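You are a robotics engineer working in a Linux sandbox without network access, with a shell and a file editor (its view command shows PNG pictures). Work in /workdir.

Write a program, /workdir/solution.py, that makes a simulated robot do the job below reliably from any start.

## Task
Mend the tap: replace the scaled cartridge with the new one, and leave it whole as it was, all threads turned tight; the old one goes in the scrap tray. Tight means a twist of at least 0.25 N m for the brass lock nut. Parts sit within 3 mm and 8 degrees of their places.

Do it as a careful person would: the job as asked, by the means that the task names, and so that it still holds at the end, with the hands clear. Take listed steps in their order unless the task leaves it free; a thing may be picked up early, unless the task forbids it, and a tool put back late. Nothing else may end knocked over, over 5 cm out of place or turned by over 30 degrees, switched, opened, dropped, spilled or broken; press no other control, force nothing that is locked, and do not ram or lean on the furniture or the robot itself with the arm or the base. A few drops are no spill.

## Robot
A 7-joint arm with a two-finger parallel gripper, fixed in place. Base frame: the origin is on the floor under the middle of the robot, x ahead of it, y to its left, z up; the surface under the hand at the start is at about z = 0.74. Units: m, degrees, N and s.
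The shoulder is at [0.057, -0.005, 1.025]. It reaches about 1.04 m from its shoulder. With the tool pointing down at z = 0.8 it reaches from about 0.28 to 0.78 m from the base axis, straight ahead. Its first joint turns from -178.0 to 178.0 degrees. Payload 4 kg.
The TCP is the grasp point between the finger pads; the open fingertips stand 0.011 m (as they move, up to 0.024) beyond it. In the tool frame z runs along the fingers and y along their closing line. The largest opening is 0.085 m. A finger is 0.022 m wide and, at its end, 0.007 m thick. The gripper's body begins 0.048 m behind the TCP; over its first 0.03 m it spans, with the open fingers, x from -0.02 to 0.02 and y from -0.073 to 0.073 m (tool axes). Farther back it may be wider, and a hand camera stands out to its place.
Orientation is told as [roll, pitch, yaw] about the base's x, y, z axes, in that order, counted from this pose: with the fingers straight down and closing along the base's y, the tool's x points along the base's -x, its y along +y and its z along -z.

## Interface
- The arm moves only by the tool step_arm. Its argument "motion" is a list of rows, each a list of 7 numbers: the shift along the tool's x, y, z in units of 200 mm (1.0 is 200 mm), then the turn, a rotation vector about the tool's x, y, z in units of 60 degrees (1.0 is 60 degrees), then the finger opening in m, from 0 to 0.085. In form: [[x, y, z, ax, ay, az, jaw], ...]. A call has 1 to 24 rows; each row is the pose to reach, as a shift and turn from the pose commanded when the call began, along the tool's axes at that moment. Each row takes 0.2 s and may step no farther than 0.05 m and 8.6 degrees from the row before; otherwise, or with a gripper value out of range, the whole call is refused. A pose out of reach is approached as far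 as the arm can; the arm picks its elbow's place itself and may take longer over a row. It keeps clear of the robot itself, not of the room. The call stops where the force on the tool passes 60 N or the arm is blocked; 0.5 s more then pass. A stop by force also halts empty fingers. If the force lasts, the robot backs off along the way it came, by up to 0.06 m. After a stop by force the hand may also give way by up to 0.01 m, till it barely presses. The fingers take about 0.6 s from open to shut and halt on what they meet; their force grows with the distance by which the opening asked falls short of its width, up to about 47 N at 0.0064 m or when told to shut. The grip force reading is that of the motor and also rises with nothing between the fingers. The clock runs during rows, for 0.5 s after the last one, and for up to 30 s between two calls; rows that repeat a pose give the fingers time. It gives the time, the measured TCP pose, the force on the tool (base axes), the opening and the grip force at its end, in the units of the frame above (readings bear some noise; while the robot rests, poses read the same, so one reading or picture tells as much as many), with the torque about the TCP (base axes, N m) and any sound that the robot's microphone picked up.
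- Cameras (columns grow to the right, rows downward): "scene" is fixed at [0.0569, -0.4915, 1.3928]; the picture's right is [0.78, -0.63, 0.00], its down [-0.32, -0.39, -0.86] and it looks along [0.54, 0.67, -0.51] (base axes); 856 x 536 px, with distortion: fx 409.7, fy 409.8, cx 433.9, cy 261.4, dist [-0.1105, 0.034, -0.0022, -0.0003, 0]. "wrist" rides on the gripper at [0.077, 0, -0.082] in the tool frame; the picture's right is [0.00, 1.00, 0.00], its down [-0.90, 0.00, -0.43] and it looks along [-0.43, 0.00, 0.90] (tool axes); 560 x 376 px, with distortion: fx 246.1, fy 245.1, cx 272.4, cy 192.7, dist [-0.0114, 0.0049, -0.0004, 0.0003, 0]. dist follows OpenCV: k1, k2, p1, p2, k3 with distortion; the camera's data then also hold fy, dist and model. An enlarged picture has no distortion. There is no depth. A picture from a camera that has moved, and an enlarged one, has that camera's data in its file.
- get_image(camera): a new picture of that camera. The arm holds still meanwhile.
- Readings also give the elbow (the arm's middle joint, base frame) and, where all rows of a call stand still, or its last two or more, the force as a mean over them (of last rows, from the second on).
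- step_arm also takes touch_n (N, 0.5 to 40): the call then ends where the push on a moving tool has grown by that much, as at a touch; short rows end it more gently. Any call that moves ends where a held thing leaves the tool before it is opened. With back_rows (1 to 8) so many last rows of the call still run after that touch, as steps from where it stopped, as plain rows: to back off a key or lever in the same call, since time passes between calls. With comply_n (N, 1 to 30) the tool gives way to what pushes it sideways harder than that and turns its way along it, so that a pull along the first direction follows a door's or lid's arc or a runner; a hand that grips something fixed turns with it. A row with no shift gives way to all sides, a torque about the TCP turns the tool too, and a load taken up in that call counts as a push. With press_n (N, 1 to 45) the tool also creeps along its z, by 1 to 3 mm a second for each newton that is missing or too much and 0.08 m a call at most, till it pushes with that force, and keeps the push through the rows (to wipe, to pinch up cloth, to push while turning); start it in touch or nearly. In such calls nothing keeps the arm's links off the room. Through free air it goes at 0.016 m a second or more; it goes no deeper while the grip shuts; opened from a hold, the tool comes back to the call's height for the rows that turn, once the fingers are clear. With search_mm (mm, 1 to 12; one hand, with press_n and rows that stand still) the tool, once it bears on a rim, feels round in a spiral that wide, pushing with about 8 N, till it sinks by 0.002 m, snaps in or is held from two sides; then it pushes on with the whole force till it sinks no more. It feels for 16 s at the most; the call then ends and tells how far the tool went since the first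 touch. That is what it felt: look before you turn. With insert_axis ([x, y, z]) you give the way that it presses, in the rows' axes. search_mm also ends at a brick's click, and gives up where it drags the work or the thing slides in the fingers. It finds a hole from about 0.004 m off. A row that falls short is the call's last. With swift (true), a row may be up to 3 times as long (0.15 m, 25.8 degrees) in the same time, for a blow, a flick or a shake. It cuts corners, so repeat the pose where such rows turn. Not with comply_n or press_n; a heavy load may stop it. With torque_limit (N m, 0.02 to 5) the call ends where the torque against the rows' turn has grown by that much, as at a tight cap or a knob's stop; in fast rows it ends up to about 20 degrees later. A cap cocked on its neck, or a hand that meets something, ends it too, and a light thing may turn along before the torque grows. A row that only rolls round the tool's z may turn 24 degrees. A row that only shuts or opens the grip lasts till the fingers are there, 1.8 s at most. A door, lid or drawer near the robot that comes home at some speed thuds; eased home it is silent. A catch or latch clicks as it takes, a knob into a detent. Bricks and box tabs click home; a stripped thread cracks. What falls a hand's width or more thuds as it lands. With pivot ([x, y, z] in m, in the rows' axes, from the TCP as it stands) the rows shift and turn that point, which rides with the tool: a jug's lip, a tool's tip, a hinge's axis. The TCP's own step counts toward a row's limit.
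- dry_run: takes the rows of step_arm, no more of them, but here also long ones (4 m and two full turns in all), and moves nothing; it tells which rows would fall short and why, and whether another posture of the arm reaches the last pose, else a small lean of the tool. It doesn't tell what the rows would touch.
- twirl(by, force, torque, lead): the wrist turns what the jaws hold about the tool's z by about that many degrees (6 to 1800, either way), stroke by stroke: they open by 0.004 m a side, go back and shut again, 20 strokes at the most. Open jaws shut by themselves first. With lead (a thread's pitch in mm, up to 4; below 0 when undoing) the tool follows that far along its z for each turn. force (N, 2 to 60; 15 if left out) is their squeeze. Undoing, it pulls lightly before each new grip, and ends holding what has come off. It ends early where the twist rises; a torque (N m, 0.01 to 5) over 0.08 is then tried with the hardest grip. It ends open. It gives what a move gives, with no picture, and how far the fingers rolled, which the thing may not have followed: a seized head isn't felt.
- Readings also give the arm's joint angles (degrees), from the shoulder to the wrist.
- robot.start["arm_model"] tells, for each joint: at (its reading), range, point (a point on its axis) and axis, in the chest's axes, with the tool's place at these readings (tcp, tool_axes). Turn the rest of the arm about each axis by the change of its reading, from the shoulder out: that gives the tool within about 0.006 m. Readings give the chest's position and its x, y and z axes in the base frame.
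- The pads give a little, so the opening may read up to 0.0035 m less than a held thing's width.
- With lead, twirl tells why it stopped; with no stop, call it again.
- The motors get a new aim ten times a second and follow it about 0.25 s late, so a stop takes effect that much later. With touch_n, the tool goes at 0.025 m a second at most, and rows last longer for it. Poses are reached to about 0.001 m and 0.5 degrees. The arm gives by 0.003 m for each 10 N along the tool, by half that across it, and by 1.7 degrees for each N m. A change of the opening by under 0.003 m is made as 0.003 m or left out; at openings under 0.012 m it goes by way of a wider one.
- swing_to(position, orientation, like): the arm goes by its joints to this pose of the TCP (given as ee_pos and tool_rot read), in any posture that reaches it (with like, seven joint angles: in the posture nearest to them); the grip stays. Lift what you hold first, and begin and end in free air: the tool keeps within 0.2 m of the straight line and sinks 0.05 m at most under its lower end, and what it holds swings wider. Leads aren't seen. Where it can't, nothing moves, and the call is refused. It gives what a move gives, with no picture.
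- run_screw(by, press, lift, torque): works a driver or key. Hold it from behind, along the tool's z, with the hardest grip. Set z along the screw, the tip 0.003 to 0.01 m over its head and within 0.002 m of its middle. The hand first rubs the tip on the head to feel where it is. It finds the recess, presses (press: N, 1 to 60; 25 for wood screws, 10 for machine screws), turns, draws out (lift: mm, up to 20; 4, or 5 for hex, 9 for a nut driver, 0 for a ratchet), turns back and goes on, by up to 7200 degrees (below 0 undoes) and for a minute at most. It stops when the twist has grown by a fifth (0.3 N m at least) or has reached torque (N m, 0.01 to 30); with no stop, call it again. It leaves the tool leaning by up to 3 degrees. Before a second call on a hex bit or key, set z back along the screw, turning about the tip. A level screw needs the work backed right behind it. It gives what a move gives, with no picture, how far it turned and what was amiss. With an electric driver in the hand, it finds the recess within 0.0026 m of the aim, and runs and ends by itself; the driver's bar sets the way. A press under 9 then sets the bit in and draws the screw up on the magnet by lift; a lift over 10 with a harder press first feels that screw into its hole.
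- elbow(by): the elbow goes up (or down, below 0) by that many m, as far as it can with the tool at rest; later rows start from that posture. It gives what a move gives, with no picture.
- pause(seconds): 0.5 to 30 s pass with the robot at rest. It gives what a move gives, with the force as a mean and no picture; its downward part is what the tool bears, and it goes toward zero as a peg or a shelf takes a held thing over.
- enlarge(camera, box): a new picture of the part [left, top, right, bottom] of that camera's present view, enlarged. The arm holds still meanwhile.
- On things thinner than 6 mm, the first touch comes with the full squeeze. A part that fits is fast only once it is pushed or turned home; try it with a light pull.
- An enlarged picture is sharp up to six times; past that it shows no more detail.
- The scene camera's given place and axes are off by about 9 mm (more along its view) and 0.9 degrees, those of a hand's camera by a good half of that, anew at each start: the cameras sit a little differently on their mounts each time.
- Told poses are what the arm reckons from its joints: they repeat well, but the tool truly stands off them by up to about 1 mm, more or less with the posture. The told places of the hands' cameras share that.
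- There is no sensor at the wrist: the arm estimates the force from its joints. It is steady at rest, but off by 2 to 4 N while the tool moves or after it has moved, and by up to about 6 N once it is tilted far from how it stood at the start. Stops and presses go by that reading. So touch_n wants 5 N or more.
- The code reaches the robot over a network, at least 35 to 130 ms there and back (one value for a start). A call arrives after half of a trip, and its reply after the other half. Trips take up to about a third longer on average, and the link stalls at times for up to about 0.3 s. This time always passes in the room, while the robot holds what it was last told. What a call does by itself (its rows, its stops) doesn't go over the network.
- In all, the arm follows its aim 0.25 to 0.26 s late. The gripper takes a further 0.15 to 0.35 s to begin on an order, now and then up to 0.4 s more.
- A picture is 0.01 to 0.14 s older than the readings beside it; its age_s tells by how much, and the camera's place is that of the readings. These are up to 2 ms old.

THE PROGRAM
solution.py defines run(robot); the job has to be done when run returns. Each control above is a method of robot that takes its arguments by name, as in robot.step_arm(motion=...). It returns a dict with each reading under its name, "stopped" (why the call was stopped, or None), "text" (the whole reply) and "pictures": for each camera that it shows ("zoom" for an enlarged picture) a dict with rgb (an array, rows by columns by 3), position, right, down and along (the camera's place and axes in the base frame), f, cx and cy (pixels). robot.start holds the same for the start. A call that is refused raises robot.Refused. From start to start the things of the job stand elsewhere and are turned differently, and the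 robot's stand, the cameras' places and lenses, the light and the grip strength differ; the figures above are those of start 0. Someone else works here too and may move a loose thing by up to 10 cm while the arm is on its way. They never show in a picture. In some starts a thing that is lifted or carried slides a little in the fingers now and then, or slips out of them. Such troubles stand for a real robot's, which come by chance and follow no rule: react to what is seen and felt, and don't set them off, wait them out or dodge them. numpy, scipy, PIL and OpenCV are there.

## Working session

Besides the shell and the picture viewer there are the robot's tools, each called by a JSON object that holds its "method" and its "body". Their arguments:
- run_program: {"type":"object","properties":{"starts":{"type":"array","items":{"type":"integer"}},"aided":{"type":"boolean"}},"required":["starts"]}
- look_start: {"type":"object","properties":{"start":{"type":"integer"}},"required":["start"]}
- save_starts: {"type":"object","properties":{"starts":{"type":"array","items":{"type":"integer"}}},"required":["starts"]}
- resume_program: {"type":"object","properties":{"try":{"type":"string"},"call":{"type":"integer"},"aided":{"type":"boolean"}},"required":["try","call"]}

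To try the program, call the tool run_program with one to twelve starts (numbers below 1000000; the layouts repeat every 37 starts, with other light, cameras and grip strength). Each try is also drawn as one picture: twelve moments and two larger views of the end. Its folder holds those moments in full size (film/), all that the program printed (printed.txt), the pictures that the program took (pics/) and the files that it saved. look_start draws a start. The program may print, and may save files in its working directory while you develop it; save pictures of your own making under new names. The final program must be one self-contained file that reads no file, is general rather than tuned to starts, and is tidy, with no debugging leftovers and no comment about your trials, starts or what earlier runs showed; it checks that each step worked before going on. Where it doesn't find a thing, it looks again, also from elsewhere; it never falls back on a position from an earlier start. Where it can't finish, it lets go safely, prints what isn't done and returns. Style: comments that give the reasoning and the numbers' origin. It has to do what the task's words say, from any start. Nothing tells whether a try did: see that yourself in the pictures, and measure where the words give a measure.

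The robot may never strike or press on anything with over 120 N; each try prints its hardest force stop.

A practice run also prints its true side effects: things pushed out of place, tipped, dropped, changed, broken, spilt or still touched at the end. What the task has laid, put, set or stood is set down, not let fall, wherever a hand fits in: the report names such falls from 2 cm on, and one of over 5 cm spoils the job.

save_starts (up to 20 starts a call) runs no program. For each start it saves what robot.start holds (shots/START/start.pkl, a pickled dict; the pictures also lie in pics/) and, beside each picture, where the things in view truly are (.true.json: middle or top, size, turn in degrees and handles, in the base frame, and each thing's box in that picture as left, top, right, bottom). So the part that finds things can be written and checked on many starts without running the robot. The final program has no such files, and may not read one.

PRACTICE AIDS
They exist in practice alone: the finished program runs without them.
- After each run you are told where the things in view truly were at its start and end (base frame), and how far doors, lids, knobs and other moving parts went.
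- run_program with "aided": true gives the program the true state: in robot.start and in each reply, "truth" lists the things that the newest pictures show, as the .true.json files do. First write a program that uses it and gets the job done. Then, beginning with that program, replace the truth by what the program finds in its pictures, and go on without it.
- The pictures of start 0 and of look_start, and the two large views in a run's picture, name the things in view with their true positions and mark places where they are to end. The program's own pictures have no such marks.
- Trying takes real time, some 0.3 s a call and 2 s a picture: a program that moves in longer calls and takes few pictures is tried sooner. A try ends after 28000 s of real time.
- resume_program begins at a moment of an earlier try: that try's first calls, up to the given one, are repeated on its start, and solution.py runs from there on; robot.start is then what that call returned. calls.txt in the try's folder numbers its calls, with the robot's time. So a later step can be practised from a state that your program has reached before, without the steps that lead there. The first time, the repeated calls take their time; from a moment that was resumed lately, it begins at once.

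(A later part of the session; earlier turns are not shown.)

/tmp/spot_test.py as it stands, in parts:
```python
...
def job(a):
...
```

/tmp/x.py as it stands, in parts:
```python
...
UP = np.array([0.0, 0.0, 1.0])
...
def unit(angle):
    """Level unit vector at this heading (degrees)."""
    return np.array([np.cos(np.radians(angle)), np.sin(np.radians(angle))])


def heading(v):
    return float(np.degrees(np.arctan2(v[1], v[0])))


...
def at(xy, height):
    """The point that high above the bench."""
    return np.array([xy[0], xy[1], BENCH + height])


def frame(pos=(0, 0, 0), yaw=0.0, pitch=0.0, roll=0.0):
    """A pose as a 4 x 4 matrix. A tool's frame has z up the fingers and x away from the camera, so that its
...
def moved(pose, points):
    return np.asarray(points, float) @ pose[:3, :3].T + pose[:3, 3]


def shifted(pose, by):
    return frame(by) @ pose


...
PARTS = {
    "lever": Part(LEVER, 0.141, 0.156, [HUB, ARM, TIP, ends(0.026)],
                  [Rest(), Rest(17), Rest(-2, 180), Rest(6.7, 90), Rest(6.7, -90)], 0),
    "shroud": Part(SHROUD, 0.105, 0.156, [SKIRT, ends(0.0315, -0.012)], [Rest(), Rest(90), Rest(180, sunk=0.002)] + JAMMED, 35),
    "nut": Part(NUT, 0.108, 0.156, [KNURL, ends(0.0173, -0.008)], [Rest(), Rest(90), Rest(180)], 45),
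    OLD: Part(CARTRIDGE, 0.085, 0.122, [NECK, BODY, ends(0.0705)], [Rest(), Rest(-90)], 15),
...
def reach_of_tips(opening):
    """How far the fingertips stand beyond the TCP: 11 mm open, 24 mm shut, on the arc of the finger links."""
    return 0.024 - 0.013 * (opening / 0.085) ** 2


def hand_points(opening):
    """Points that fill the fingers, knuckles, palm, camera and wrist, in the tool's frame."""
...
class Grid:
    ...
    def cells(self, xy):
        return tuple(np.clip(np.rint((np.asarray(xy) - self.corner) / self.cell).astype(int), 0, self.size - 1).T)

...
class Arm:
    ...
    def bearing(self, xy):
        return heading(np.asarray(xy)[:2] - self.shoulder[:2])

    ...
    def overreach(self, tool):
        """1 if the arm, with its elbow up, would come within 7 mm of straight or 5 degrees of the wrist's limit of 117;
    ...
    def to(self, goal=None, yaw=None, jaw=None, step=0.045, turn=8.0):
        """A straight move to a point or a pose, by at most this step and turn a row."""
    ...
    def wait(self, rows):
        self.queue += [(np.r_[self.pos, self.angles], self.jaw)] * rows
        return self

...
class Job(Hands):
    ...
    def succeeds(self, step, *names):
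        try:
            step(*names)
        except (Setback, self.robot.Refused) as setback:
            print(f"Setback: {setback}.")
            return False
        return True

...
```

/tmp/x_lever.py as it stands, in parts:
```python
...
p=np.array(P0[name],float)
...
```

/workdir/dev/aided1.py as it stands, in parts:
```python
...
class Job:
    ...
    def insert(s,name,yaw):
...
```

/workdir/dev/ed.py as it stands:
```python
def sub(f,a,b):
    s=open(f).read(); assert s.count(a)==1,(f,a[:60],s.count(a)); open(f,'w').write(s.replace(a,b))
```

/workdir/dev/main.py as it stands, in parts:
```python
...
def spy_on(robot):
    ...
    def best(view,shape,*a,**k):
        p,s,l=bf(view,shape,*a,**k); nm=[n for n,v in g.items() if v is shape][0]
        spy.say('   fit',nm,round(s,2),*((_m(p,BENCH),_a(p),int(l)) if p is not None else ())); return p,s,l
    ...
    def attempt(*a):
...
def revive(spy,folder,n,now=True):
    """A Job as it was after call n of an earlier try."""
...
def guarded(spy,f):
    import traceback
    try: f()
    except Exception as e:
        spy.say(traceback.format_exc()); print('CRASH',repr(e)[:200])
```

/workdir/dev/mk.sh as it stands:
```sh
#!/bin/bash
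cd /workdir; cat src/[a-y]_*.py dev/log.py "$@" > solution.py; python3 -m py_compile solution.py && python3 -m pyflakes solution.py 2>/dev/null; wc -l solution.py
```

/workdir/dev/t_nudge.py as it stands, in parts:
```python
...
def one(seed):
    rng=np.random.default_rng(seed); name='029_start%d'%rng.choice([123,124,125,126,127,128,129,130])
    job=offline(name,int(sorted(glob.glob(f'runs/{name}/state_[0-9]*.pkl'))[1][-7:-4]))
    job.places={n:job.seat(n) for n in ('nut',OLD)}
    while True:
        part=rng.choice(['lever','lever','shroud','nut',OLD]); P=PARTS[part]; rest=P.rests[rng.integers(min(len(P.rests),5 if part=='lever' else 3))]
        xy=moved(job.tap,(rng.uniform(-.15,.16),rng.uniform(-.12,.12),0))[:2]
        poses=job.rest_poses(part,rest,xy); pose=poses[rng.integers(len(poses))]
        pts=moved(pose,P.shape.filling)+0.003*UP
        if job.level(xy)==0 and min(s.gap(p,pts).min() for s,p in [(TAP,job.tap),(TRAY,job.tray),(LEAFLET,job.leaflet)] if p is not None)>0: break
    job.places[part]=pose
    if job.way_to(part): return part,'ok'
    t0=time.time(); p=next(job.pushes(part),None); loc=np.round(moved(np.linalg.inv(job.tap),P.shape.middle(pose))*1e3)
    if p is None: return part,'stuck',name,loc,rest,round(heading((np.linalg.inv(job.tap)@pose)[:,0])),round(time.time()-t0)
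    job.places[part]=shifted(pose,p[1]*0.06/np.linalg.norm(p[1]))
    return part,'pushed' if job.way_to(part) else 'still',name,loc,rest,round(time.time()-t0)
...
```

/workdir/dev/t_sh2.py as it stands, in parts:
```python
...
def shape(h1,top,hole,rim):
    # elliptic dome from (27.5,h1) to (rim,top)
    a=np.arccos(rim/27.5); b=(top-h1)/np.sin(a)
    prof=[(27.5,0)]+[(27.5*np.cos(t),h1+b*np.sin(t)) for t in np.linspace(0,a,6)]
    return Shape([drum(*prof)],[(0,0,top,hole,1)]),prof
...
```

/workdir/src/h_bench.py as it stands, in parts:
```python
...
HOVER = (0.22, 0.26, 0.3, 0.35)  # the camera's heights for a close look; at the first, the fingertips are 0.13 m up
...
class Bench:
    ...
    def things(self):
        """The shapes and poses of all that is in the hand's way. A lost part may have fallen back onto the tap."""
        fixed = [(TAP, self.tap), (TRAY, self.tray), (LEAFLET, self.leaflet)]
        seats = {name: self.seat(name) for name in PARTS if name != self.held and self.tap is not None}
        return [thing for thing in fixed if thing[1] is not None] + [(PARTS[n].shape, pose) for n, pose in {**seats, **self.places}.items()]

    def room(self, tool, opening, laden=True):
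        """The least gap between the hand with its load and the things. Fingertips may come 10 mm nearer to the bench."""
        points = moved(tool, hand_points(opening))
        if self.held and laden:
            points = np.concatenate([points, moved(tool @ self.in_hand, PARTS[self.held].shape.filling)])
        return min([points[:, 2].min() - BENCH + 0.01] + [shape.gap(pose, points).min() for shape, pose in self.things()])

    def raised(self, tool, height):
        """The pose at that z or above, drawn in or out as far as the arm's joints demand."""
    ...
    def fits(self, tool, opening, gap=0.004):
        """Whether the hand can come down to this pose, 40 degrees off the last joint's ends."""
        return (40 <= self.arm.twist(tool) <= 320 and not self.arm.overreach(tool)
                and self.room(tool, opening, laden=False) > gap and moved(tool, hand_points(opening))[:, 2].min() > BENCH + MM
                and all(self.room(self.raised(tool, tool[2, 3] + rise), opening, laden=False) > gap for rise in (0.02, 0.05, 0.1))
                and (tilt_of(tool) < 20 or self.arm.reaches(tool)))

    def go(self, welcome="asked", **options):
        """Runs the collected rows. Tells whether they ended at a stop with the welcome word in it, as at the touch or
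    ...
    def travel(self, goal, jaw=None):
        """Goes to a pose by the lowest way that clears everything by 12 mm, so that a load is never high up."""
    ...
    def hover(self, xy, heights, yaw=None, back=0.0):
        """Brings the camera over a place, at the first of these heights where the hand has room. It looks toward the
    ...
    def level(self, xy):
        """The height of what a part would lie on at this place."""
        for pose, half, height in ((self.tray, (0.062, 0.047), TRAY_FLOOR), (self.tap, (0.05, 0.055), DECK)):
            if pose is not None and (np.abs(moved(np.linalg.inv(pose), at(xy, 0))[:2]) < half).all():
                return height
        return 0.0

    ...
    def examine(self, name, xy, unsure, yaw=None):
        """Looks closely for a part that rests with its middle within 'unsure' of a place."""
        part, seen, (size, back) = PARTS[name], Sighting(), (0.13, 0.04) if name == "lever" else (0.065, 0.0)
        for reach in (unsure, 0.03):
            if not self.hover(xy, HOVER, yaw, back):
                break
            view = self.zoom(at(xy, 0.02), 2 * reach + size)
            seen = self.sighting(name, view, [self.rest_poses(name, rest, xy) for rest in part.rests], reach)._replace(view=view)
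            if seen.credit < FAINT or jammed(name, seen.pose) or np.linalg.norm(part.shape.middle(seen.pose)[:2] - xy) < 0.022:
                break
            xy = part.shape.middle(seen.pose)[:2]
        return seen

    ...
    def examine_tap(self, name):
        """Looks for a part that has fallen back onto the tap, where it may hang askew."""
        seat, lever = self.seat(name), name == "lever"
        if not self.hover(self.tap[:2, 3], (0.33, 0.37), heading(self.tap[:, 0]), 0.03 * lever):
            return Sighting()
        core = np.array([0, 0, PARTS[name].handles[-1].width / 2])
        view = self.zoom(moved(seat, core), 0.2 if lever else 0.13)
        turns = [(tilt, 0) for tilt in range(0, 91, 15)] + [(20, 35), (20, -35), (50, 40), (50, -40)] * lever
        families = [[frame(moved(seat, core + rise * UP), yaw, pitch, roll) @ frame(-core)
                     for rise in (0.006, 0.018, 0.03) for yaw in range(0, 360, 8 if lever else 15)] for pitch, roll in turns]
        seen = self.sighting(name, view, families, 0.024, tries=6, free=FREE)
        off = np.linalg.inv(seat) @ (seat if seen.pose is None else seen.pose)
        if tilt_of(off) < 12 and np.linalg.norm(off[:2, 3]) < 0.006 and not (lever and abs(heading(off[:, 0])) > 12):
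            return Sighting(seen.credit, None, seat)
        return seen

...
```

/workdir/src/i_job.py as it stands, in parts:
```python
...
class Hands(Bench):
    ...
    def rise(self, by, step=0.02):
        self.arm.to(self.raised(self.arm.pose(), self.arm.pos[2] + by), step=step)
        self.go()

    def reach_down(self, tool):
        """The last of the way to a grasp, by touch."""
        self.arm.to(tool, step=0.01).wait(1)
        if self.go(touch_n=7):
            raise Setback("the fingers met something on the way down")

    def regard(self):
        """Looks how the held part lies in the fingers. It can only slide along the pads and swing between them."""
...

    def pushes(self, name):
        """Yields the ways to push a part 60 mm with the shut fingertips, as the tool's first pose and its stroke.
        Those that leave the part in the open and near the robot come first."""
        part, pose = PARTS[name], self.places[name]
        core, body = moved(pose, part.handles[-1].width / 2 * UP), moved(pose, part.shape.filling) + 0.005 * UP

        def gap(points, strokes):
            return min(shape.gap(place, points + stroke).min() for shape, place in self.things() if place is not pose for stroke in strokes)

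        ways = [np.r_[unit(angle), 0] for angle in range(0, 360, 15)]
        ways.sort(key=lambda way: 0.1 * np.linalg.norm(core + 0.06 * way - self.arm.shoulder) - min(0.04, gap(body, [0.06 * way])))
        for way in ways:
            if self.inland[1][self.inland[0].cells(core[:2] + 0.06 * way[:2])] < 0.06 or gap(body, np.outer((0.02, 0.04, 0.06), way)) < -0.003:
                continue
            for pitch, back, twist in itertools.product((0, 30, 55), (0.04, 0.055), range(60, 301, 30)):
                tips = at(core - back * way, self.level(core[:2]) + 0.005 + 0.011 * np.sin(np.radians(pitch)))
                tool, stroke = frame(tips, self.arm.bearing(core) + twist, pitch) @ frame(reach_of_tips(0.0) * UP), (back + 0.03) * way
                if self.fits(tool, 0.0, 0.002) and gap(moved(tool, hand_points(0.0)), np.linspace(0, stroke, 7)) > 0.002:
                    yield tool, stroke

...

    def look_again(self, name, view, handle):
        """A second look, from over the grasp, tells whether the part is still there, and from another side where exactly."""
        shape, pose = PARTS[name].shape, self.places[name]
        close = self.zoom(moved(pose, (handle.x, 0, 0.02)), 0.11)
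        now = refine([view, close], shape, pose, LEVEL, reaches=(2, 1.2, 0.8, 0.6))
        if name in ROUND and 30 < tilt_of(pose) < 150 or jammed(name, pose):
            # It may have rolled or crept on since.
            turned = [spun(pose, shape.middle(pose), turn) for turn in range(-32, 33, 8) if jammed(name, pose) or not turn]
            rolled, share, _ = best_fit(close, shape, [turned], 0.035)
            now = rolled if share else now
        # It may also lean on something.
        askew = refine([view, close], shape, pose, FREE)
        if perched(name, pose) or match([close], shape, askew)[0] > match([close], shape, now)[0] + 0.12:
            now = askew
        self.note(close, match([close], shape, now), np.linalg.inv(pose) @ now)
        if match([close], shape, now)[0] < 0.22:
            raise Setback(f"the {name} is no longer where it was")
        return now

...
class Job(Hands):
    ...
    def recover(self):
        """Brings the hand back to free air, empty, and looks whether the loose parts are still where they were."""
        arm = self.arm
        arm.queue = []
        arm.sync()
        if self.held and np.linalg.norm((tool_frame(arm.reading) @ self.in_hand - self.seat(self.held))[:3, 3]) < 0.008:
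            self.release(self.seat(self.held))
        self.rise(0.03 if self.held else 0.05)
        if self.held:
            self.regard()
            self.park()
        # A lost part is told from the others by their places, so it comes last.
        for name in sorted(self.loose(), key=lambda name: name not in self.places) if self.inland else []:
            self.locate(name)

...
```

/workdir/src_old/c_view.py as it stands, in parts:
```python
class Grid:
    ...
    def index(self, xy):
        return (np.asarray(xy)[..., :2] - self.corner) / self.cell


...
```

```bash
cd /workdir && cat dev/e_pull2.py dev/e_drop.py dev/full.py; ls runs/029_start128/state*; grep -n ">>>\|=== " runs/029_start128/log.txt | tail -32; tail -3 runs/029_start128/calls.txt; grep -c . runs/029_start128/calls.txt
```

```text
def run(robot):
    spy=spy_on(robot); job=revive(spy,'029_start122',12); guarded(spy,lambda: test(job,spy))
def test(job,spy):
    arm=job.arm
    for name in ('lever','shroud'):
        h=PARTS[name].handles[0]; seat=job.seat(name); done=False
        for lean,el in ((45,0),(45,-0.12),(50,-0.2)):
            tool=grasp(h,seat,heading(seat[:,0]) if name=='lever' else arm.bearing(seat[:3,3])+180,lean)
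            job.travel(job.above(tool,seat[2,3]+0.05),h.span+0.018); job.reach_down(tool); job.grip(name,h,seat); job.centre(); job.go()
            if el:
                r=spy.elbow(by=el); arm.reading=r; arm.sync(); spy.say(r['joint angles'],r['elbow'])
            low=arm.pos.copy()
            for k in range(9):
                arm.to(arm.pos+(0.008 if k==0 else 0.002)*UP,step=.004).wait(2); s=arm.run(); spy.say(arm.reading['joint angles'],arm.reading['elbow'])
                if arm.here()[2]>low[2]+0.008: done=True
                if s or done: break
            if done: job.lift_clear()
            else:
                arm.to(low,step=.008); arm.run(); job.release(seat); job.rise(0.05)
            if el:
                r=spy.elbow(by=-el); arm.reading=r; arm.sync(); spy.say(r['joint angles'],r['elbow'])
            if done: break
        if not done: return
        job.park()
def run(robot):
    spy=spy_on(robot); job=Job(spy); keep_state(job,spy)
    rng=np.random.default_rng(int(abs(spy.start['ee_pos'][0]*1e5)+abs(spy.start['ee_pos'][1]*1e7))+SEED)
    plan={k:rng.random()<p for k,p in ODDS.items()}; arm=job.arm; real=arm.run; phase=['']
    att=job.attempt
    def attempt(step,*n): phase[0]=step.__name__; return att(step,*n)
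    job.attempt=attempt
    def run_(**o):
        key=(job.held,'on' if phase[0]=='put_on' else 'off')
        if plan.get(key) and sys._getframe(2).f_code.co_name=='travel' and len(arm.queue)>=6:
            plan[key]=False; q=arm.queue; k=int(rng.integers(0,max(1,len(q)-5)))
            arm.queue=q[:k]+[(s,min(0.085,job.handle.width+0.014)) for s,_ in q[k:k+3]]; real()
            print('MONKEY drops',*key,'at',np.round((arm.here()-[0,0,BENCH])*1000).tolist())
            arm.sync(); arm.to(jaw=0.0).wait(1); real(); arm.sync()
            if arm.reading['opening']>0.005: arm.to(jaw=0.085).wait(2); real(); arm.to(arm.pos+0.03*UP).to(jaw=0.0).wait(1); real()
            return 'the held thing left the tool'
        return real(**o)
    arm.run=run_
    find=job.find
    def find_(name):
        v=find(name); spy.say('   found',name,bool(v)); spy.tell({OLD:'scaled'}.get(name,name)); return v
    job.find=find_
    guarded(spy,job.mend)
SEED=0
ODDS={('lever','off'):0.3,('shroud','off'):0.8,('nut','off'):0.4,(OLD,'off'):0.25,(NEW,'on'):0.25,('nut','on'):0.25,('shroud','on'):0.4,('lever','on'):0.3}
def run(robot):
    spy=spy_on(robot); job=Job(spy); keep_state(job,spy); guarded(spy,job.mend)
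runs/029_start128/state_011.pkl
runs/029_start128/state_036.pkl
runs/029_start128/state_071.pkl
runs/029_start128/state_124.pkl
runs/029_start128/state_246.pkl
runs/029_start128/state_315.pkl
runs/029_start128/state_353.pkl
runs/029_start128/state_375.pkl
runs/029_start128/state_415.pkl
runs/029_start128/state_survey.pkl
12:=== done survey True tap [599.9, 100.1, 0.0]
23:>>> MONKEY drops lever off [-4.  3.  3.] [5. 0.]
26:>>> Setback: the lever slipped out of the fingers.
48:=== done take_off lever True tap [599.9, 100.2, 0.0]
58:>>> MONKEY drops shroud off [3. 5. 3.] [-11.   8.]
61:>>> Setback: the shroud slipped out of the fingers.
94:=== done take_off shroud True tap [599.7, 100.1, 0.0]
117:>>> MONKEY drops nut off [-1.  6.  3.] [-8. -2.]
120:>>> Setback: the nut slipped out of the fingers.
162:=== done take_off nut True tap [599.9, 99.9, 0.0]
172:>>> MONKEY drops old cartridge off [8. 9. 3.] [-2.  6.]
175:>>> Setback: the old cartridge slipped out of the fingers.
215:>>> Setback: the fingers didn't find the old cartridge.
251:>>> Setback: the hand can't reach into the tray.
290:>>> Setback: the old cartridge slipped out of the fingers.
342:=== done scrap True tap [599.6, 99.9, 0.0]
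359:>>> MONKEY drops new cartridge on [-0. -2.  3.] [ 7. -7.]
362:>>> Setback: the new cartridge slipped out of the fingers.
434:=== done put_on new cartridge True tap [599.6, 99.9, 0.0]
477:=== done put_on nut True tap [599.6, 99.8, 0.0]
505:=== done put_on shroud True tap [599.6, 99.8, 0.0]
510:>>> Setback: the hand had no room to take the lever.
520:>>> Setback: the hand had no room to take the lever.
530:>>> Setback: the hand had no room to take the lever.
540:>>> Setback: the hand had no room to take the lever.
550:>>> Setback: the hand had no room to take the lever.
560:>>> Setback: the hand had no room to take the lever.
570:>>> Setback: the hand had no room to take the lever.
580:>>> Setback: the hand had no room to take the lever.
586:=== done put_on lever False tap [599.6, 99.8, 0.0]
587:>>> Not done: put the lever on; check the tap.
413 718.2 s step_arm
414 721.8 s step_arm
415 721.9 s enlarge
415
```

```bash
cd /workdir && cat > dev/e_nudge.py <<'EOF'
def run(robot):
    spy=spy_on(robot); job=revive(spy,'029_start128',375); guarded(spy,lambda: test(job,spy))
def test(job,spy):
    print(job.attempt(job.put_on,'lever'), job.attempt(job.inspect))
EOF
dev/mk.sh dev/main.py dev/e_nudge.py
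```

```text
1806 solution.py
```

{"method": "resume_program", "body": {"try": "029_start128", "call": 375, "aided": true}}

```text
start 128: the program ran to its end; ended at 1637 s after 392 calls; force stops 4, the hardest at 84 N; side effects: none; picture: runs/035_start128/film.png
truly, at the start (base frame, m): new cartridge middle [0.436, 0.025, 0.775], turned -162.0 degrees; chrome dome shroud middle [0.6, 0.1, 0.861], turned -90.0 degrees; chrome mixer lever middle [0.563, 0.1, 0.897], turned -90.0 degrees; scrap tray top [0.576, 0.314, 0.744], turned -106.0 degrees
truly, at the end (base frame, m): chrome dome shroud middle [0.6, 0.1, 0.861], turned -79.0 degrees; chrome mixer lever middle [0.563, 0.1, 0.897], turned -90.0 degrees; scaled cartridge middle [0.577, 0.315, 0.779], turned -164.0 degrees; scrap tray top [0.576, 0.314, 0.744], turned -106.0 degrees; scrap tray middle [0.576, 0.314, 0.755], turned -106.0 degrees; mixer tap leaflet middle [0.846, -0.124, 0.873], turned -89.0 degrees
[6] Setback: out of reach.
[8] Setback: stopped in row 2: the force on the tool passed its limit at 79 N (the readings are from after the stop); the commanded pose is now the measured one.
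[9] Setback: stopped in row 3: the force on the tool passed its limit at 84 N (the readings are from after the stop); the commanded pose is now the measured one.
[10] Setback: stopped in row 3: the force on the tool passed its limit at 61 N (the readings are from after the stop); the commanded pose is now the measured one.
[11] Setback: stopped in row 2: the force on the tool passed its limit at 60 N (the readings are from after the stop); the commanded pose is now the measured one.
[39] Setback: the fingers didn't find the lever.
[86] Setback: the lever is no longer where it was.
[131] Setback: the hand had no room to take the lever.
[180] Setback: the lever is no longer where it was.
[214] Setback: the lever slipped out of the fingers.
[262] Setback: the fingers didn't find the lever.
[341] Setback: the lever slipped out of the fingers.
[392] True True
```

```bash
cd /workdir && cut -c1-260 runs/035_start128/log.txt | head -60
```

```text
1 hover t633.7 n7 [460.7 56.4 139.0] [0.0, -0.1, -171.9] F [-1.71, -0.22, -1.88] Tz 0.02 op 85.1 0 q7 -8  
   fit LEVER 0.49 [467.1, 84.1, 27.1] [180.0, -2.0, -35.3] 497
3 dry every row is in reach
4 nudge t641.3 n11 [491.4 32.0 77.6] [0.2, 54.7, -138.2] F [-0.92, 0.79, -1.1] Tz -0.32 op 0.0 24 q7 41  
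5 reach_down t644.1 n7 [491.0 31.8 27.6] [0.1, 54.7, -138.2] F [-1.3, 0.1, 1.3] Tz -0.16 op 0.0 24 q7 46 {'touch_n': 7} 
6 nudge t647.4 n17 [450.5 73.2 28.4] [-0.3, 55.1, -138.5] F [-0.4, 0.3, -1.0] Tz -0.23 op 0.0 24 q7 74 {'touch_n': 12} ['out of reach, approached as far as the arm can: row 13 (row 13: joint 4 at its end (1 is at the shoulder); sho']
>>> Setback: out of reach.
7 rise t648.7 n4 [473.6 77.9 56.2] [-3.7, 51.3, -140.5] F [-26.4, -13.4, -39.3] Tz -0.37 op 0.0 24 q7 66  
8 hover t649.7 n11 [473.3 77.4 56.7] [-5.1, 49.3, -142.0] F [-2.3, -2.9, -3.9] Tz -0.28 op 0.0 25 q7 65  ['stops so far: 1, the hardest at 79 N', 'stopped in row 2: the force on the tool passed its limit at 79 N (the readings are from after the stop); the c']
>>> Setback: stopped in row 2: the force on the tool passed its limit at 79 N (the readings are from after the stop); the commanded pose is now the measured one.
9 rise t650.8 n3 [474.5 68.0 61.8] [-5.8, 47.6, -144.2] F [-2.4, -0.8, 0.7] Tz -0.13 op 41.4 0 q7 62  ['stops so far: 2, the hardest at 84 N', 'stopped in row 3: the force on the tool passed its limit at 84 N (the readings are from after the stop); the c']
>>> Setback: stopped in row 3: the force on the tool passed its limit at 84 N (the readings are from after the stop); the commanded pose is now the measured one.
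10 rise t652.0 n3 [473.9 58.0 68.2] [-5.7, 45.2, -145.4] F [-2.3, 1.5, 0.3] Tz -0.46 op 61.9 2 q7 60  ['stops so far: 3, the hardest at 84 N', 'stopped in row 3: the force on the tool passed its limit at 61 N (the readings are from after the stop); the c']
>>> Setback: stopped in row 3: the force on the tool passed its limit at 61 N (the readings are from after the stop); the commanded pose is now the measured one.
11 sightings t653.1 n10 [464.8 57.1 75.4] [-7.1, 43.2, -146.7] F [-3.8, 2.2, 0.5] Tz -0.39 op 29.3 0 q7 58  ['stops so far: 4, the hardest at 84 N', 'stopped in row 2: the force on the tool passed its limit at 60 N (the readings are from after the stop); the c
>>> Setback: stopped in row 2: the force on the tool passed its limit at 60 N (the readings are from after the stop); the commanded pose is now the measured one.
12 rise t654.8 n3 [466.6 55.8 124.0] [-7.4, 43.1, -146.9] F [-1.7, 0.3, 1.1] Tz -0.34 op 85.1 0 q7 53  ['stops so far: 4, the hardest at 84 N']
13 sightings t658.0 n10 [476.9 257.3 399.7] [-0.2, 15.0, -148.0] F [-3.16, -0.21, 0.17] Tz -0.08 op 85.1 0 q7 -13  ['stops so far: 4, the hardest at 84 N']
15 sightings t659.9 n6 [544.5 82.6 398.2] [-0.2, 28.1, -170.3] F [-3.32, 0.19, 0.32] Tz -0.14 op 85.1 0 q7 -5  ['stops so far: 4, the hardest at 84 N']
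17 sightings t661.8 n6 [540.6 -104.0 398.0] [-0.4, 15.0, 167.8] F [-1.86, -0.89, -0.94] Tz 0.01 op 85.1 0 q7 -8  ['stops so far: 4, the hardest at 84 N']
19 sightings t663.9 n7 [532.9 96.6 267.3] [-0.2, -0.1, 179.2] F [-0.98, -1.03, -0.51] Tz -0.13 op 85.1 0 q7 -26  ['stops so far: 4, the hardest at 84 N']
   fit TRAY 0.51 [575.6, 313.5, 0.0] [0.0, 0.0, 74.4] 1493
   fit TRAY 0.44 [578.1, 314.9, 0.0] [0.0, 0.0, 75.2] 1662
   fit TRAY 0.46 [576.8, 313.5, 0.0] [0.0, 0.0, 76.0] 2082
   fit TRAY 0.44 [577.2, 313.8, 0.0] [0.0, 0.0, 76.3] 2078
21 hover t669.0 n6 [397.8 20.7 137.4] [-0.2, -0.1, -176.3] F [-2.79, -0.65, -1.04] Tz -0.08 op 85.1 0 q7 -18  ['stops so far: 4, the hardest at 84 N']
   fit LEVER 0.08 [462.1, 108.0, 27.1] [180.0, -2.0, -56.6] 580
23 hover t673.1 n4 [430.7 106.3 137.8] [-0.3, 0.0, -163.6] F [-2.24, 0.09, -0.34] Tz -0.05 op 85.1 0 q7 -22  ['stops so far: 4, the hardest at 84 N']
   fit LEVER 0.32 [460.6, 114.7, 0.0] [0.0, 0.0, 6.0] 494
25 hover t677.2 n3 [463.7 103.9 138.1] [-0.4, 0.0, -165.2] F [-1.76, 1.44, 0.92] Tz -0.06 op 85.1 0 q7 -21  ['stops so far: 4, the hardest at 84 N']
   fit LEVER 0.35 [475.8, 85.2, 20.9] [-90.0, 6.7, -0.4] 512
27 hover t679.9 n4 [475.6 59.0 137.9] [-0.4, 0.0, -171.7] F [-2.24, -0.22, -0.43] Tz -0.07 op 85.1 0 q7 -20  ['stops so far: 4, the hardest at 84 N']
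   fit LEVER 0.29 [461.8, 115.9, 0.0] [0.0, 0.0, -43.4] 568
29 hover t683.5 n3 [454.4 81.0 137.7] [-0.3, 0.0, -168.2] F [-2.54, -0.58, 0.43] Tz -0.06 op 85.1 0 q7 -21  ['stops so far: 4, the hardest at 84 N']
   fit LEVER 0.33 [463.1, 114.3, 27.1] [180.0, -2.0, -47.1] 493
31 hover t686.6 n5 [553.9 97.3 247.8] [-0.1, -0.2, 179.9] F [-1.94, -0.58, 0.13] Tz -0.11 op 85.1 0 q7 -26  ['stops so far: 4, the hardest at 84 N']
   fit LEVER 0.42 [607.7, 98.8, 147.9] [2.5, 0.6, -178.4] 560
   fit LEVER 0.2 [463.3, 104.6, 36.5] [143.9, 8.5, -93.6] 544
   fit LEVER 0.33 [447.6, 109.0, -9.6] [-28.6, -25.9, -81.8] 522
   fit LEVER 0.36 [494.6, 90.4, 68.8] [-85.7, 34.9, 2.2] 286
33 hover t715.5 n3 [553.9 97.2 247.8] [-0.1, -0.1, 179.9] F [-1.92, -0.6, -0.36] Tz -0.11 op 85.1 0 q7 -26  ['stops so far: 4, the hardest at 84 N']
   fit LEVER 0.42 [611.4, 98.5, 144.7] [-1.3, 11.5, 178.8] 490
35 pick t723.1 n4 [608.2 96.6 205.7] [-0.1, 11.3, 179.2] F [-2.4, -0.98, -0.4] Tz -0.12 op 60.4 0 q7 -31  ['stops so far: 4, the hardest at 84 N']
   note look_again [0.3343, 405.1228] [1.5, -0.6, -3.6] [-1.1, -1.9, 1.9]
37 reach_down t725.8 n6 [608.1 97.3 163.8] [-0.1, 11.4, -178.9] F [-1.5, -0.5, 1.4] Tz -0.05 op 60.4 0 q7 -31 {'touch_n': 7} ['stops so far: 4, the hardest at 84 N']
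38 pick t727.6 n2 [608.0 100.3 164.0] [-0.2, 11.5, -178.8] F [-2.45, 1.11, 0.99] Tz -0.12 op 9.1 30 q7 -32  ['stops so far: 4, the hardest at 84 N']
39 pick t729.4 n2 [607.7 97.1 164.1] [-0.1, 11.5, -178.9] F [-3.08, 1.04, 0.04] Tz -0.11 op 59.7 0 q7 -31  ['stops so far: 4, the hardest at 84 N']
>>> Setback: the fingers didn't find the lever.
40 rise t730.5 n3 [607.6 97.0 213.7] [-0.1, 11.5, -178.9] F [-1.8, 0.1, -0.1] Tz -0.06 op 59.7 0 q7 -28  ['stops so far: 4, the hardest at 84 N']
41 hover t731.9 n4 [553.3 99.5 249.2] [-0.3, -0.1, -179.9] F [-1.19, 0.38, 0.19] Tz -0.08 op 85.1 0 q7 -23  ['stops so far: 4, the hardest at 84 N']
   fit LEVER 0.44 [610.9, 99.3, 144.0] [-1.6, 11.2, -179.6] 491
43 sightings t739.8 n7 [475.4 259.5 400.1] [-0.1, 15.1, -148.0] F [-2.11, -1.13, -1.22] Tz -0.02 op 85.1 0 q7 -10  ['stops so far: 4, the hardest at 84 N']
45 sightings t741.7 n6 [543.0 84.7 399.4] [-0.2, 27.9, -170.3] F [-0.54, -0.05, 0.21] Tz -0.14 op 85.1 0 q7 -4  ['stops so far: 4, the hardest at 84 N']
47 sightings t743.6 n6 [539.6 -101.9 399.1] [-0.2, 15.1, 167.8] F [-1.45, -0.5, -0.58] Tz -0.09 op 85.1 0 q7 -5  ['stops so far: 4, the hardest at 84 N']
49 sightings t745.7 n7 [531.2 97.7 268.5] [-0.1, 0.2, 179.0] F [-1.92, 0.07, -0.14] Tz -0.01 op 85.1 0 q7 -23  ['stops so far: 4, the hardest at 84 N']
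   fit TRAY 0.55 [576.0, 313.3, 0.0] [0.0, 0.0, 74.3] 1493
   fit TRAY 0.4 [577.9, 315.3, 0.0] [0.0, 0.0, 75.6] 1659
   fit TRAY 0.44 [577.2, 314.1, 0.0] [0.0, 0.0, 74.7] 2087
   fit TRAY 0.42 [577.1, 315.2, 0.0] [0.0, 0.0, 75.8] 2075
51 hover t750.8 n6 [396.9 21.9 138.4] [0.0, -0.1, -176.4] F [-1.7, 0.7, 0.18] Tz -0.3 op 85.1 0 q7 -14  ['stops so far: 4, the hardest at 84 N']
```

View /workdir/runs/035_start128/film.png

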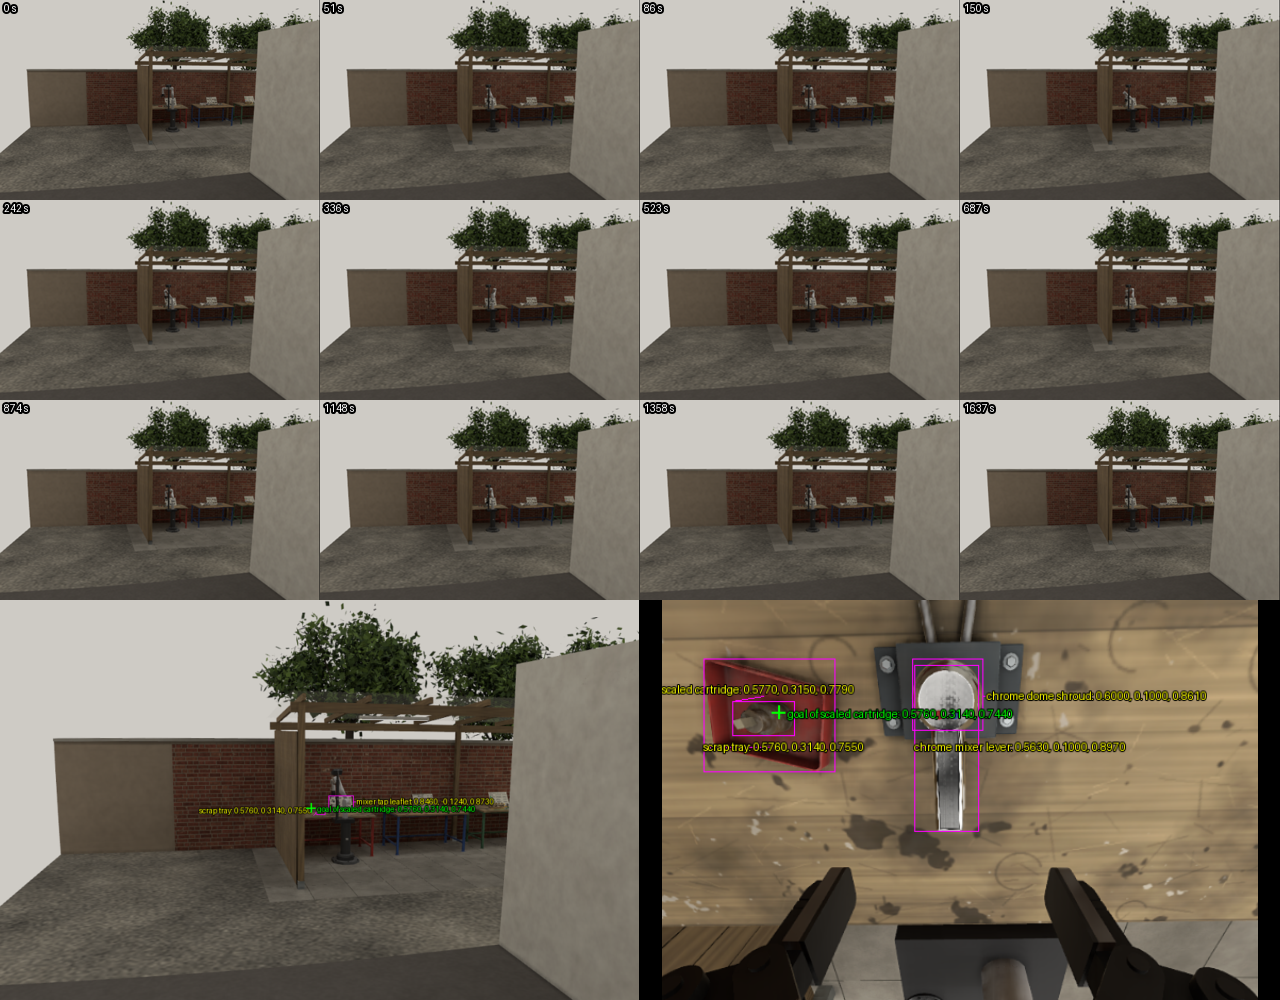

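```bash
cd /workdir && cat > /tmp/e5.py <<'EOF'
import sys,re; sys.path.insert(0,'dev')
from ed import sub
J='src/i_job.py'; H='src/h_bench.py'
s=open(J).read()
i,j=s.index('    def pushes('),s.index('    def look_again(')
s=s[:i]+'''    def push(self, name, pose):
        """A way to push a part 60 mm with the shut fingertips, as the tool's first and last pose, or None.
        One that leaves the part in the open is best."""
        part = PARTS[name]
        core, body = moved(pose, part.handles[-1].width / 2 * UP), moved(pose, part.shape.filling) + 0.005 * UP
        ways = []
        for way in (np.r_[unit(angle), 0] for angle in range(0, 360, 15)):
            gaps = [min(shape.gap(place, body + far * way).min() for shape, place in self.things()) for far in (0.02, 0.04, 0.06)]
            if min(gaps) > -0.003 and self.inland[1][self.inland[0].cells((core + 0.06 * way)[:2])] > 0.06:
                ways.append((np.minimum(gaps, 0.04).sum(), way))
        ways.sort(key=lambda way: -way[0])
        for (_, way), pitch, back, twist in itertools.product(ways, (0, 30, 55), (0.04, 0.055), range(60, 301, 30)):
            tips = at(core - back * way, self.level(core[:2]) + 0.005 + 0.011 * np.sin(np.radians(pitch)))
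            tool = frame(tips, self.arm.bearing(core) + twist, pitch) @ frame(reach_of_tips(0.0) * UP)
            stroke = [shifted(tool, far * way) for far in np.linspace(0, back + 0.035, 6)]
            beside = all(part.shape.gap(pose, moved(shifted(tool, rise * UP), hand_points(0.0))).min() > 0.002 for rise in (0, 0.02))
            if beside and all(self.fits(each, 0.0, 0.003) for each in stroke):
                return stroke[0], stroke[-1]
        return None

    def nudge(self, name):
        """Pushes a part that lies too close to the tap or the tray into the open."""
        pose = self.places.pop(name)
        stroke = self.push(name, pose)
        self.places[name] = pose
        if stroke:
            first, last = stroke
            self.travel(self.raised(first, first[2, 3] + 0.05), 0.0)
            self.reach_down(first)
            self.arm.to(last, step=0.005)
            self.go(touch_n=12)
            self.arm.to(self.arm.pos + 0.15 * (first - last)[:3, 3], step=0.01)
            self.rise(0.05)
            self.places[name] = shifted(pose, 0.7 * (last - first)[:3, 3])

'''+s[j:]
open(J,'w').write(s)
sub(J,'''        self.rise(0.03 if self.held else 0.05)
        if self.held:
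            self.regard()
''','''        arm.to(self.raised(arm.pose(), arm.pos[2] + (0.03 if self.held else 0.05)), step=0.01)
        if self.go(touch_n=20):
            # Under an overhang, the way out is along the fingers.
            arm.to(moved(arm.pose(), 0.05 * UP) - 0.003 * UP, step=0.01)
            self.go(touch_n=20)
        if self.held:
            self.regard()
''')
sub(H,'''        for reach in (unsure, 0.03):
            if not self.hover(xy, HOVER, yaw, back):
                break
''','''        for reach in (unsure, 0.03):
            # The spout hides what lies under it, unless the camera stands well aside.
            aside = xy - moved(self.tap, (np.clip((xy - self.tap[:2, 3]) @ self.tap[:2, 0], 0, 0.1), 0, 0))[:2]
            peeks = np.linalg.norm(aside) < 0.065 and self.hover(xy + 0.08 * unit(heading(aside)), HOVER, heading(aside) + 90, back)
            if not (peeks or self.hover(xy, HOVER, yaw, back)):
                break
''')
sub(H,'''        if not self.hover(self.tap[:2, 3], (0.33, 0.37), heading(self.tap[:, 0]), 0.03 * lever):
''','''        # From straight above, the spout would pass for the lever's arm.
        if not self.hover(self.tap[:2, 3], (0.33, 0.37), heading(self.tap[:, 0]) + 90 * lever, 0.07 * lever):
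''')
EOF
python3 /tmp/e5.py; python3 - <<'EOF'
s=open('/workdir/dev/t_nudge.py').read()
s=s.replace("p=next(job.pushes(part),None)","del job.places[part]; p=job.push(part,pose)").replace("shifted(pose,p[1]*0.06/np.linalg.norm(p[1]))","shifted(pose,0.75*(p[1]-p[0])[:3,3])")
open('/workdir/dev/t_nudge.py','w').write(s)
EOF
export OMP_NUM_THREADS=1; time dev/x.sh dev/t_nudge.py; dev/mk.sh dev/main.py dev/e_nudge.py
```

```text
[((np.str_('lever'), 'ok'), 108), ((np.str_('lever'), 'pushed'), 8), ((np.str_('lever'), 'still'), 3), ((np.str_('lever'), 'stuck'), 6), ((np.str_('nut'), 'ok'), 91), ((np.str_('nut'), 'pushed'), 2), ((np.str_('nut'), 'stuck'), 4), ((np.str_('old cartridge'), 'ok'), 101), ((np.str_('old cartridge'), 'stuck'), 8), ((np.str_('shroud'), 'ok'), 66), ((np.str_('shroud'), 'pushed'), 1), ((np.str_('shroud'), 'stuck'), 2)]
lever still 029_start127 [-138. -108.   21.] Rest(pitch=6.7, roll=90, sunk=0.0) 0
lever stuck 029_start127 [-124.   31.   21.] Rest(pitch=6.7, roll=-90, sunk=0.0) 108 2
old cartridge stuck 029_start125 [93. 22. 19.] Rest(pitch=-90, roll=0, sunk=0.0) -63 7
lever stuck 029_start127 [-107.  -42.   21.] Rest(pitch=6.7, roll=-90, sunk=0.0) -90 3
shroud stuck 029_start127 [ 83. -40.  16.] Rest(pitch=0, roll=0, sunk=0.0) 180 6
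lever stuck 029_start125 [-105.   27.   21.] Rest(pitch=6.7, roll=90, sunk=0.0) -126 11
nut stuck 029_start125 [106.  19.  23.] Rest(pitch=90, roll=0, sunk=0.0) -127 11
old cartridge stuck 029_start126 [94.  2. 19.] Rest(pitch=-90, roll=0, sunk=0.0) 146 6
lever stuck 029_start126 [110.  27.  21.] Rest(pitch=6.7, roll=-90, sunk=0.0) 78 9
old cartridge stuck 029_start128 [77. 38. 19.] Rest(pitch=-90, roll=0, sunk=0.0) 127 4
old cartridge stuck 029_start127 [98. 33. 19.] Rest(pitch=-90, roll=0, sunk=0.0) 51 7
lever stuck 029_start129 [ 71. -21.  18.] Rest(pitch=17, roll=0, sunk=0.0) -96 3
old cartridge stuck 029_start124 [91. 20. 19.] Rest(pitch=-90, roll=0, sunk=0.0) -5 6
shroud stuck 029_start123 [108.  -5.  28.] Rest(pitch=90, roll=0, sunk=0.0) 90 7
old cartridge stuck 029_start126 [-88. -47.  19.] Rest(pitch=-90, roll=0, sunk=0.0) -180 8
nut stuck 029_start125 [ 92. -23.   9.] Rest(pitch=0, roll=0, sunk=0.0) -180 7
old cartridge stuck 029_start126 [83. 17. 19.] Rest(pitch=-90, roll=0, sunk=0.0) 56 5
old cartridge stuck 029_start125 [ 92. -27.  35.] Rest(pitch=0, roll=0, sunk=0.0) -20 3
nut stuck 029_start128 [-85.  54.   9.] Rest(pitch=180, roll=0, sunk=0.0) 0 10
lever still 029_start128 [47. 85. 21.] Rest(pitch=6.7, roll=-90, sunk=0.0) 2
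lever still 029_start125 [90. 44. 21.] Rest(pitch=6.7, roll=-90, sunk=0.0) 4
nut stuck 029_start128 [78. -0.  9.] Rest(pitch=0, roll=0, sunk=0.0) 180 5
lever stuck 029_start126 [126.  -7.  21.] Rest(pitch=6.7, roll=90, sunk=0.0) 48 9
1818 solution.py
real	1m56.140s
user	3m37.223s
sys	0m3.047s
```

{"method": "resume_program", "body": {"try": "029_start128", "call": 375, "aided": true}}

```text
start 128: the program ran to its end; ended at 725 s after 80 calls; force stops 0; side effects: none; picture: runs/036_start128/film.png
truly, at the start (base frame, m): new cartridge middle [0.436, 0.025, 0.775], turned -162.0 degrees; chrome dome shroud middle [0.6, 0.1, 0.861], turned -90.0 degrees; chrome mixer lever middle [0.563, 0.1, 0.897], turned -90.0 degrees; scrap tray top [0.576, 0.314, 0.744], turned -106.0 degrees
truly, at the end (base frame, m): chrome dome shroud middle [0.6, 0.1, 0.861], turned -79.0 degrees; chrome mixer lever middle [0.563, 0.1, 0.897], turned -89.0 degrees; scaled cartridge middle [0.577, 0.315, 0.779], turned -164.0 degrees; scrap tray top [0.576, 0.314, 0.744], turned -106.0 degrees; scrap tray middle [0.576, 0.314, 0.755], turned -106.0 degrees; mixer tap leaflet middle [0.846, -0.124, 0.873], turned -89.0 degrees
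[32] Setback: the hand had no room to take the lever.
[48] Setback: the lever didn't come to rest where it should.
[80] True True
```

```bash
cd /workdir && cat > /tmp/e6.py <<'EOF'
import sys,re; sys.path.insert(0,'dev')
from ed import sub
J='src/i_job.py'; H='src/h_bench.py'
sub(J,'''        for (_, way), pitch, back, twist in itertools.product(ways, (0, 30, 55), (0.04, 0.055), range(60, 301, 30)):
''','''        for beyond, (_, way), pitch, back, twist in itertools.product((0.035, 0.015), ways, (0, 35, 60), (0.04, 0.06), range(60, 301, 30)):
''')
sub(J,'''            stroke = [shifted(tool, far * way) for far in np.linspace(0, back + 0.035, 6)]
            beside = all(part.shape.gap(pose, moved(shifted(tool, rise * UP), hand_points(0.0))).min() > 0.002 for rise in (0, 0.02))
            if beside and all(self.fits(each, 0.0, 0.003) for each in stroke):
                return stroke[0], stroke[-1]
''','''            stroke = [shifted(tool, far * way) for far in np.linspace(back + beyond, 0, 6)]
            if all(not self.arm.overreach(each) and self.room(each, 0.0) > 0.003 for each in stroke):
                beside = all(part.shape.gap(pose, moved(shifted(tool, rise * UP), hand_points(0.0))).min() > 0.002 for rise in (0, 0.02))
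                if beside and self.fits(tool, 0.0, 0.003):
                    return tool, stroke[0]
''')
sub(J,'''            self.go(touch_n=12)
            self.arm.to(self.arm.pos + 0.15 * (first - last)[:3, 3], step=0.01)
            self.rise(0.05)
''','''            self.go("", touch_n=12)
            # The hand may now be under the spout, so it leaves by the way it came.
            self.arm.to(first, step=0.01).wait(1)
            self.rise(0.05)
''')
sub(J,'''"""A way to push a part 60 mm with''','''"""A way to push a part up to 60 mm with''')
EOF
python3 /tmp/e6.py; export OMP_NUM_THREADS=1; time dev/x.sh dev/t_nudge.py; sed -n 28,60p runs/036_start128/log.txt | cut -c1-220
```

```text
[((np.str_('lever'), 'ok'), 108), ((np.str_('lever'), 'pushed'), 10), ((np.str_('lever'), 'still'), 5), ((np.str_('lever'), 'stuck'), 2), ((np.str_('nut'), 'ok'), 91), ((np.str_('nut'), 'pushed'), 4), ((np.str_('nut'), 'still'), 1), ((np.str_('nut'), 'stuck'), 1), ((np.str_('old cartridge'), 'ok'), 101), ((np.str_('old cartridge'), 'pushed'), 6), ((np.str_('old cartridge'), 'still'), 1), ((np.str_('old cartridge'), 'stuck'), 1), ((np.str_('shroud'), 'ok'), 66), ((np.str_('shroud'), 'pushed'), 3)]
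lever still 029_start127 [-138. -108.   21.] Rest(pitch=6.7, roll=90, sunk=0.0) 0
lever stuck 029_start127 [-124.   31.   21.] Rest(pitch=6.7, roll=-90, sunk=0.0) 108 2
lever stuck 029_start127 [-107.  -42.   21.] Rest(pitch=6.7, roll=-90, sunk=0.0) -90 3
lever still 029_start130 [  7. 107.  21.] Rest(pitch=6.7, roll=-90, sunk=0.0) 7
old cartridge still 029_start124 [91. 20. 19.] Rest(pitch=-90, roll=0, sunk=0.0) 3
nut stuck 029_start125 [ 92. -23.   9.] Rest(pitch=0, roll=0, sunk=0.0) -180 11
old cartridge stuck 029_start125 [ 92. -27.  35.] Rest(pitch=0, roll=0, sunk=0.0) -20 7
lever still 029_start128 [47. 85. 21.] Rest(pitch=6.7, roll=-90, sunk=0.0) 5
lever still 029_start125 [90. 44. 21.] Rest(pitch=6.7, roll=-90, sunk=0.0) 5
nut still 029_start128 [78. -0.  9.] Rest(pitch=0, roll=0, sunk=0.0) 10
lever still 029_start126 [126.  -7.  21.] Rest(pitch=6.7, roll=90, sunk=0.0) 5
28 dry every row is in reach
29 nudge t643.5 n11 [480.6 30.4 77.9] [0.0, 55.2, -108.3] F [-2.08, 0.34, 1.22] Tz -0.43 op 0.0 22 q7 72  
30 reach_down t646.2 n7 [480.2 30.8 27.6] [-0.1, 55.2, -108.4] F [-1.6, 1.9, -0.6] Tz -0.54 op 0.0 22 q7 75 {'touch_n': 7} 
31 nudge t649.8 n15 [442.9 95.3 28.1] [0.0, 55.1, -108.4] F [-1.7, -1.5, -0.7] Tz -0.44 op 0.0 22 q7 69 {'touch_n': 12} 
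32 rise t651.4 n5 [448.0 85.1 78.2] [0.0, 55.0, -108.4] F [-0.6, 1.5, -1.1] Tz -0.28 op 0.0 22 q7 67  
>>> Setback: the hand had no room to take the lever.
33 recover t653.9 n6 [448.3 85.7 127.6] [0.0, 55.1, -108.4] F [-1.4, -0.4, -2.2] Tz -0.39 op 0.0 22 q7 64 {'touch_n': 20} 
34 hover t656.0 n7 [384.8 93.7 138.8] [-0.1, -0.2, -105.3] F [-2.37, 0.4, 0.24] Tz -0.28 op 85.1 0 q7 26  
   fit LEVER 0.68 [458.6, 139.5, 27.1] [180.0, -2.0, -55.4] 509
36 hover t659.0 n3 [392.5 109.5 138.1] [-0.2, -0.1, -114.9] F [-2.52, -0.5, 1.47] Tz -0.1 op 85.1 0 q7 17  
   fit LEVER 0.65 [458.5, 139.4, 27.1] [180.0, -2.0, -55.6] 419
38 dry every row is in reach
39 pick t665.1 n14 [454.3 146.4 59.8] [0.4, 55.0, 124.9] F [-3.59, 0.76, 0.08] Tz 0.29 op 60.0 0 q7 -89  
   note look_again [0.7593, 247.6185] [-1.5, 0.2, -1.6] [2.7, 5.7, 0.1]
41 reach_down t667.7 n6 [454.2 147.1 25.6] [0.4, 54.9, 125.0] F [-3.9, 2.5, 0.8] Tz 0.1 op 60.0 0 q7 -91 {'touch_n': 7} 
42 pick t669.0 n2 [454.2 147.2 25.7] [0.3, 54.9, 125.0] F [-3.93, 2.54, 0.75] Tz 0.09 op 42.2 30 q7 -91  
43 rise t670.0 n2 [454.1 146.9 55.7] [0.4, 54.8, 124.9] F [-2.8, 0.9, -2.8] Tz 0.01 op 42.2 29 q7 -89  
   note regard [0.7398] [-0.0, -0.4, 2.6] [-0.1, -4.9, 0.2]
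     T chrome mixer lever [0.48, 0.109, 0.782] -146.0 tilt 177 [0.764, 0.801]
45 dry every row is in reach
46 touch_down t675.5 n22 [570.2 -82.5 131.3] [0.6, -50.0, 109.2] F [-2.67, 0.31, -2.11] Tz -0.48 op 42.2 30 q7 -31  
47 touch_down t678.1 n8 [570.0 -81.9 80.9] [0.7, -50.0, 109.2] F [-2.8, 0.6, -0.6] Tz -0.45 op 42.2 30 q7 -29 {'touch_n': 6} 
48 rise t679.1 n2 [569.9 -82.8 111.0] [0.7, -49.9, 109.2] F [-3.1, 0.9, -2.0] Tz -0.45 op 42.2 30 q7 -30  
>>> Setback: the lever didn't come to rest where it should.
49 recover t680.9 n4 [570.5 -82.7 141.3] [0.1, -50.1, 109.6] F [-2.4, -0.2, -2.8] Tz -0.5 op 42.2 30 q7 -32 {'touch_n': 20} 
   note regard [0.4198] [17.6, -5.3, 8.8] [-21.6, -82.0, 23.8]
     T chrome mixer lever [0.553, -0.04, 0.893] -156.0 tilt 20 [0.858, 0.928]
51 dry every row is in reach
52 touch_down t684.9 n10 [511.5 -54.4 60.1] [-0.5, -45.1, 172.6] F [-3.88, 0.84, -0.53] Tz 0.05 op 42.2 30 q7 9  
53 touch_down t687.5 n8 [511.4 -53.4 23.6] [-0.4, -45.1, 172.5] F [-4.6, 2.0, 0.7] Tz 0.12 op 42.2 30 q7 9 {'touch_n': 6} ['stopped in row 7: the force on the tool changed by as much as was asked; the commanded pose now 
54 set_down t688.9 n2 [511.5 -53.4 23.5] [-0.4, -45.1, 172.5] F [-4.09, 1.76, 0.62] Tz 0.07 op 60.0 0 q7 9  
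55 rise t690.0 n3 [511.9 -53.7 73.7] [-0.4, -45.0, 172.5] F [-4.1, 1.0, -1.0] Tz -0.04 op 60.0 0 q7 9  
56 hover t692.3 n7 [426.4 -43.4 139.0] [0.0, 0.0, 172.7] F [-1.77, -0.64, -0.54] Tz -0.14 op 85.1 0 q7 26  
real	2m1.065s
user	3m48.686s
sys	0m3.310s
```

```bash
cd /workdir && cat > dev/e_pull3.py <<'EOF'
def run(robot):
    spy=spy_on(robot); job=revive(spy,'029_start122',12); guarded(spy,lambda: test(job,spy))
def test(job,spy):
    g=grasp
    def weak(h,p,y,pitch): return g(h,p,y,pitch*0.6 if sys._getframe(1).f_code.co_name=='grip_on_tap' else pitch)
    globals()['grasp']=weak
    for name in ('lever','shroud'):
        r=job.succeeds(job.take_off,name); print(name,r)
        if not r:
            job.succeeds(job.recover); globals()['grasp']=g; print(job.succeeds(job.take_off,name))
EOF
dev/mk.sh dev/main.py dev/e_pull3.py
```

```text
1826 solution.py
```

{"method": "resume_program", "body": {"try": "029_start122", "call": 12, "aided": true}}

```text
start 122: the program ran to its end; ended at 75 s after 30 calls; force stops 0; side effects: none; picture: runs/037_start122/film.png
truly, at the start (base frame, m): chrome dome shroud middle [0.7, 0.15, 0.861], turned -90.0 degrees; chrome mixer lever middle [0.663, 0.15, 0.897], turned -90.0 degrees
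truly, at the end (base frame, m): new cartridge middle [0.761, 0.028, 0.775], turned 131.0 degrees; brass lock nut middle [0.7, 0.15, 0.856], turned -90.0 degrees; chrome dome shroud middle [0.482, 0.227, 0.756], turned -75.0 degrees; chrome mixer lever middle [0.541, 0.033, 0.756], turned -86.0 degrees; scaled cartridge middle [0.698, 0.15, 0.86], turned -90.0 degrees; scrap tray middle [0.623, 0.39, 0.755], turned -121.0 degrees
[18] lever True
[30] shroud True
```

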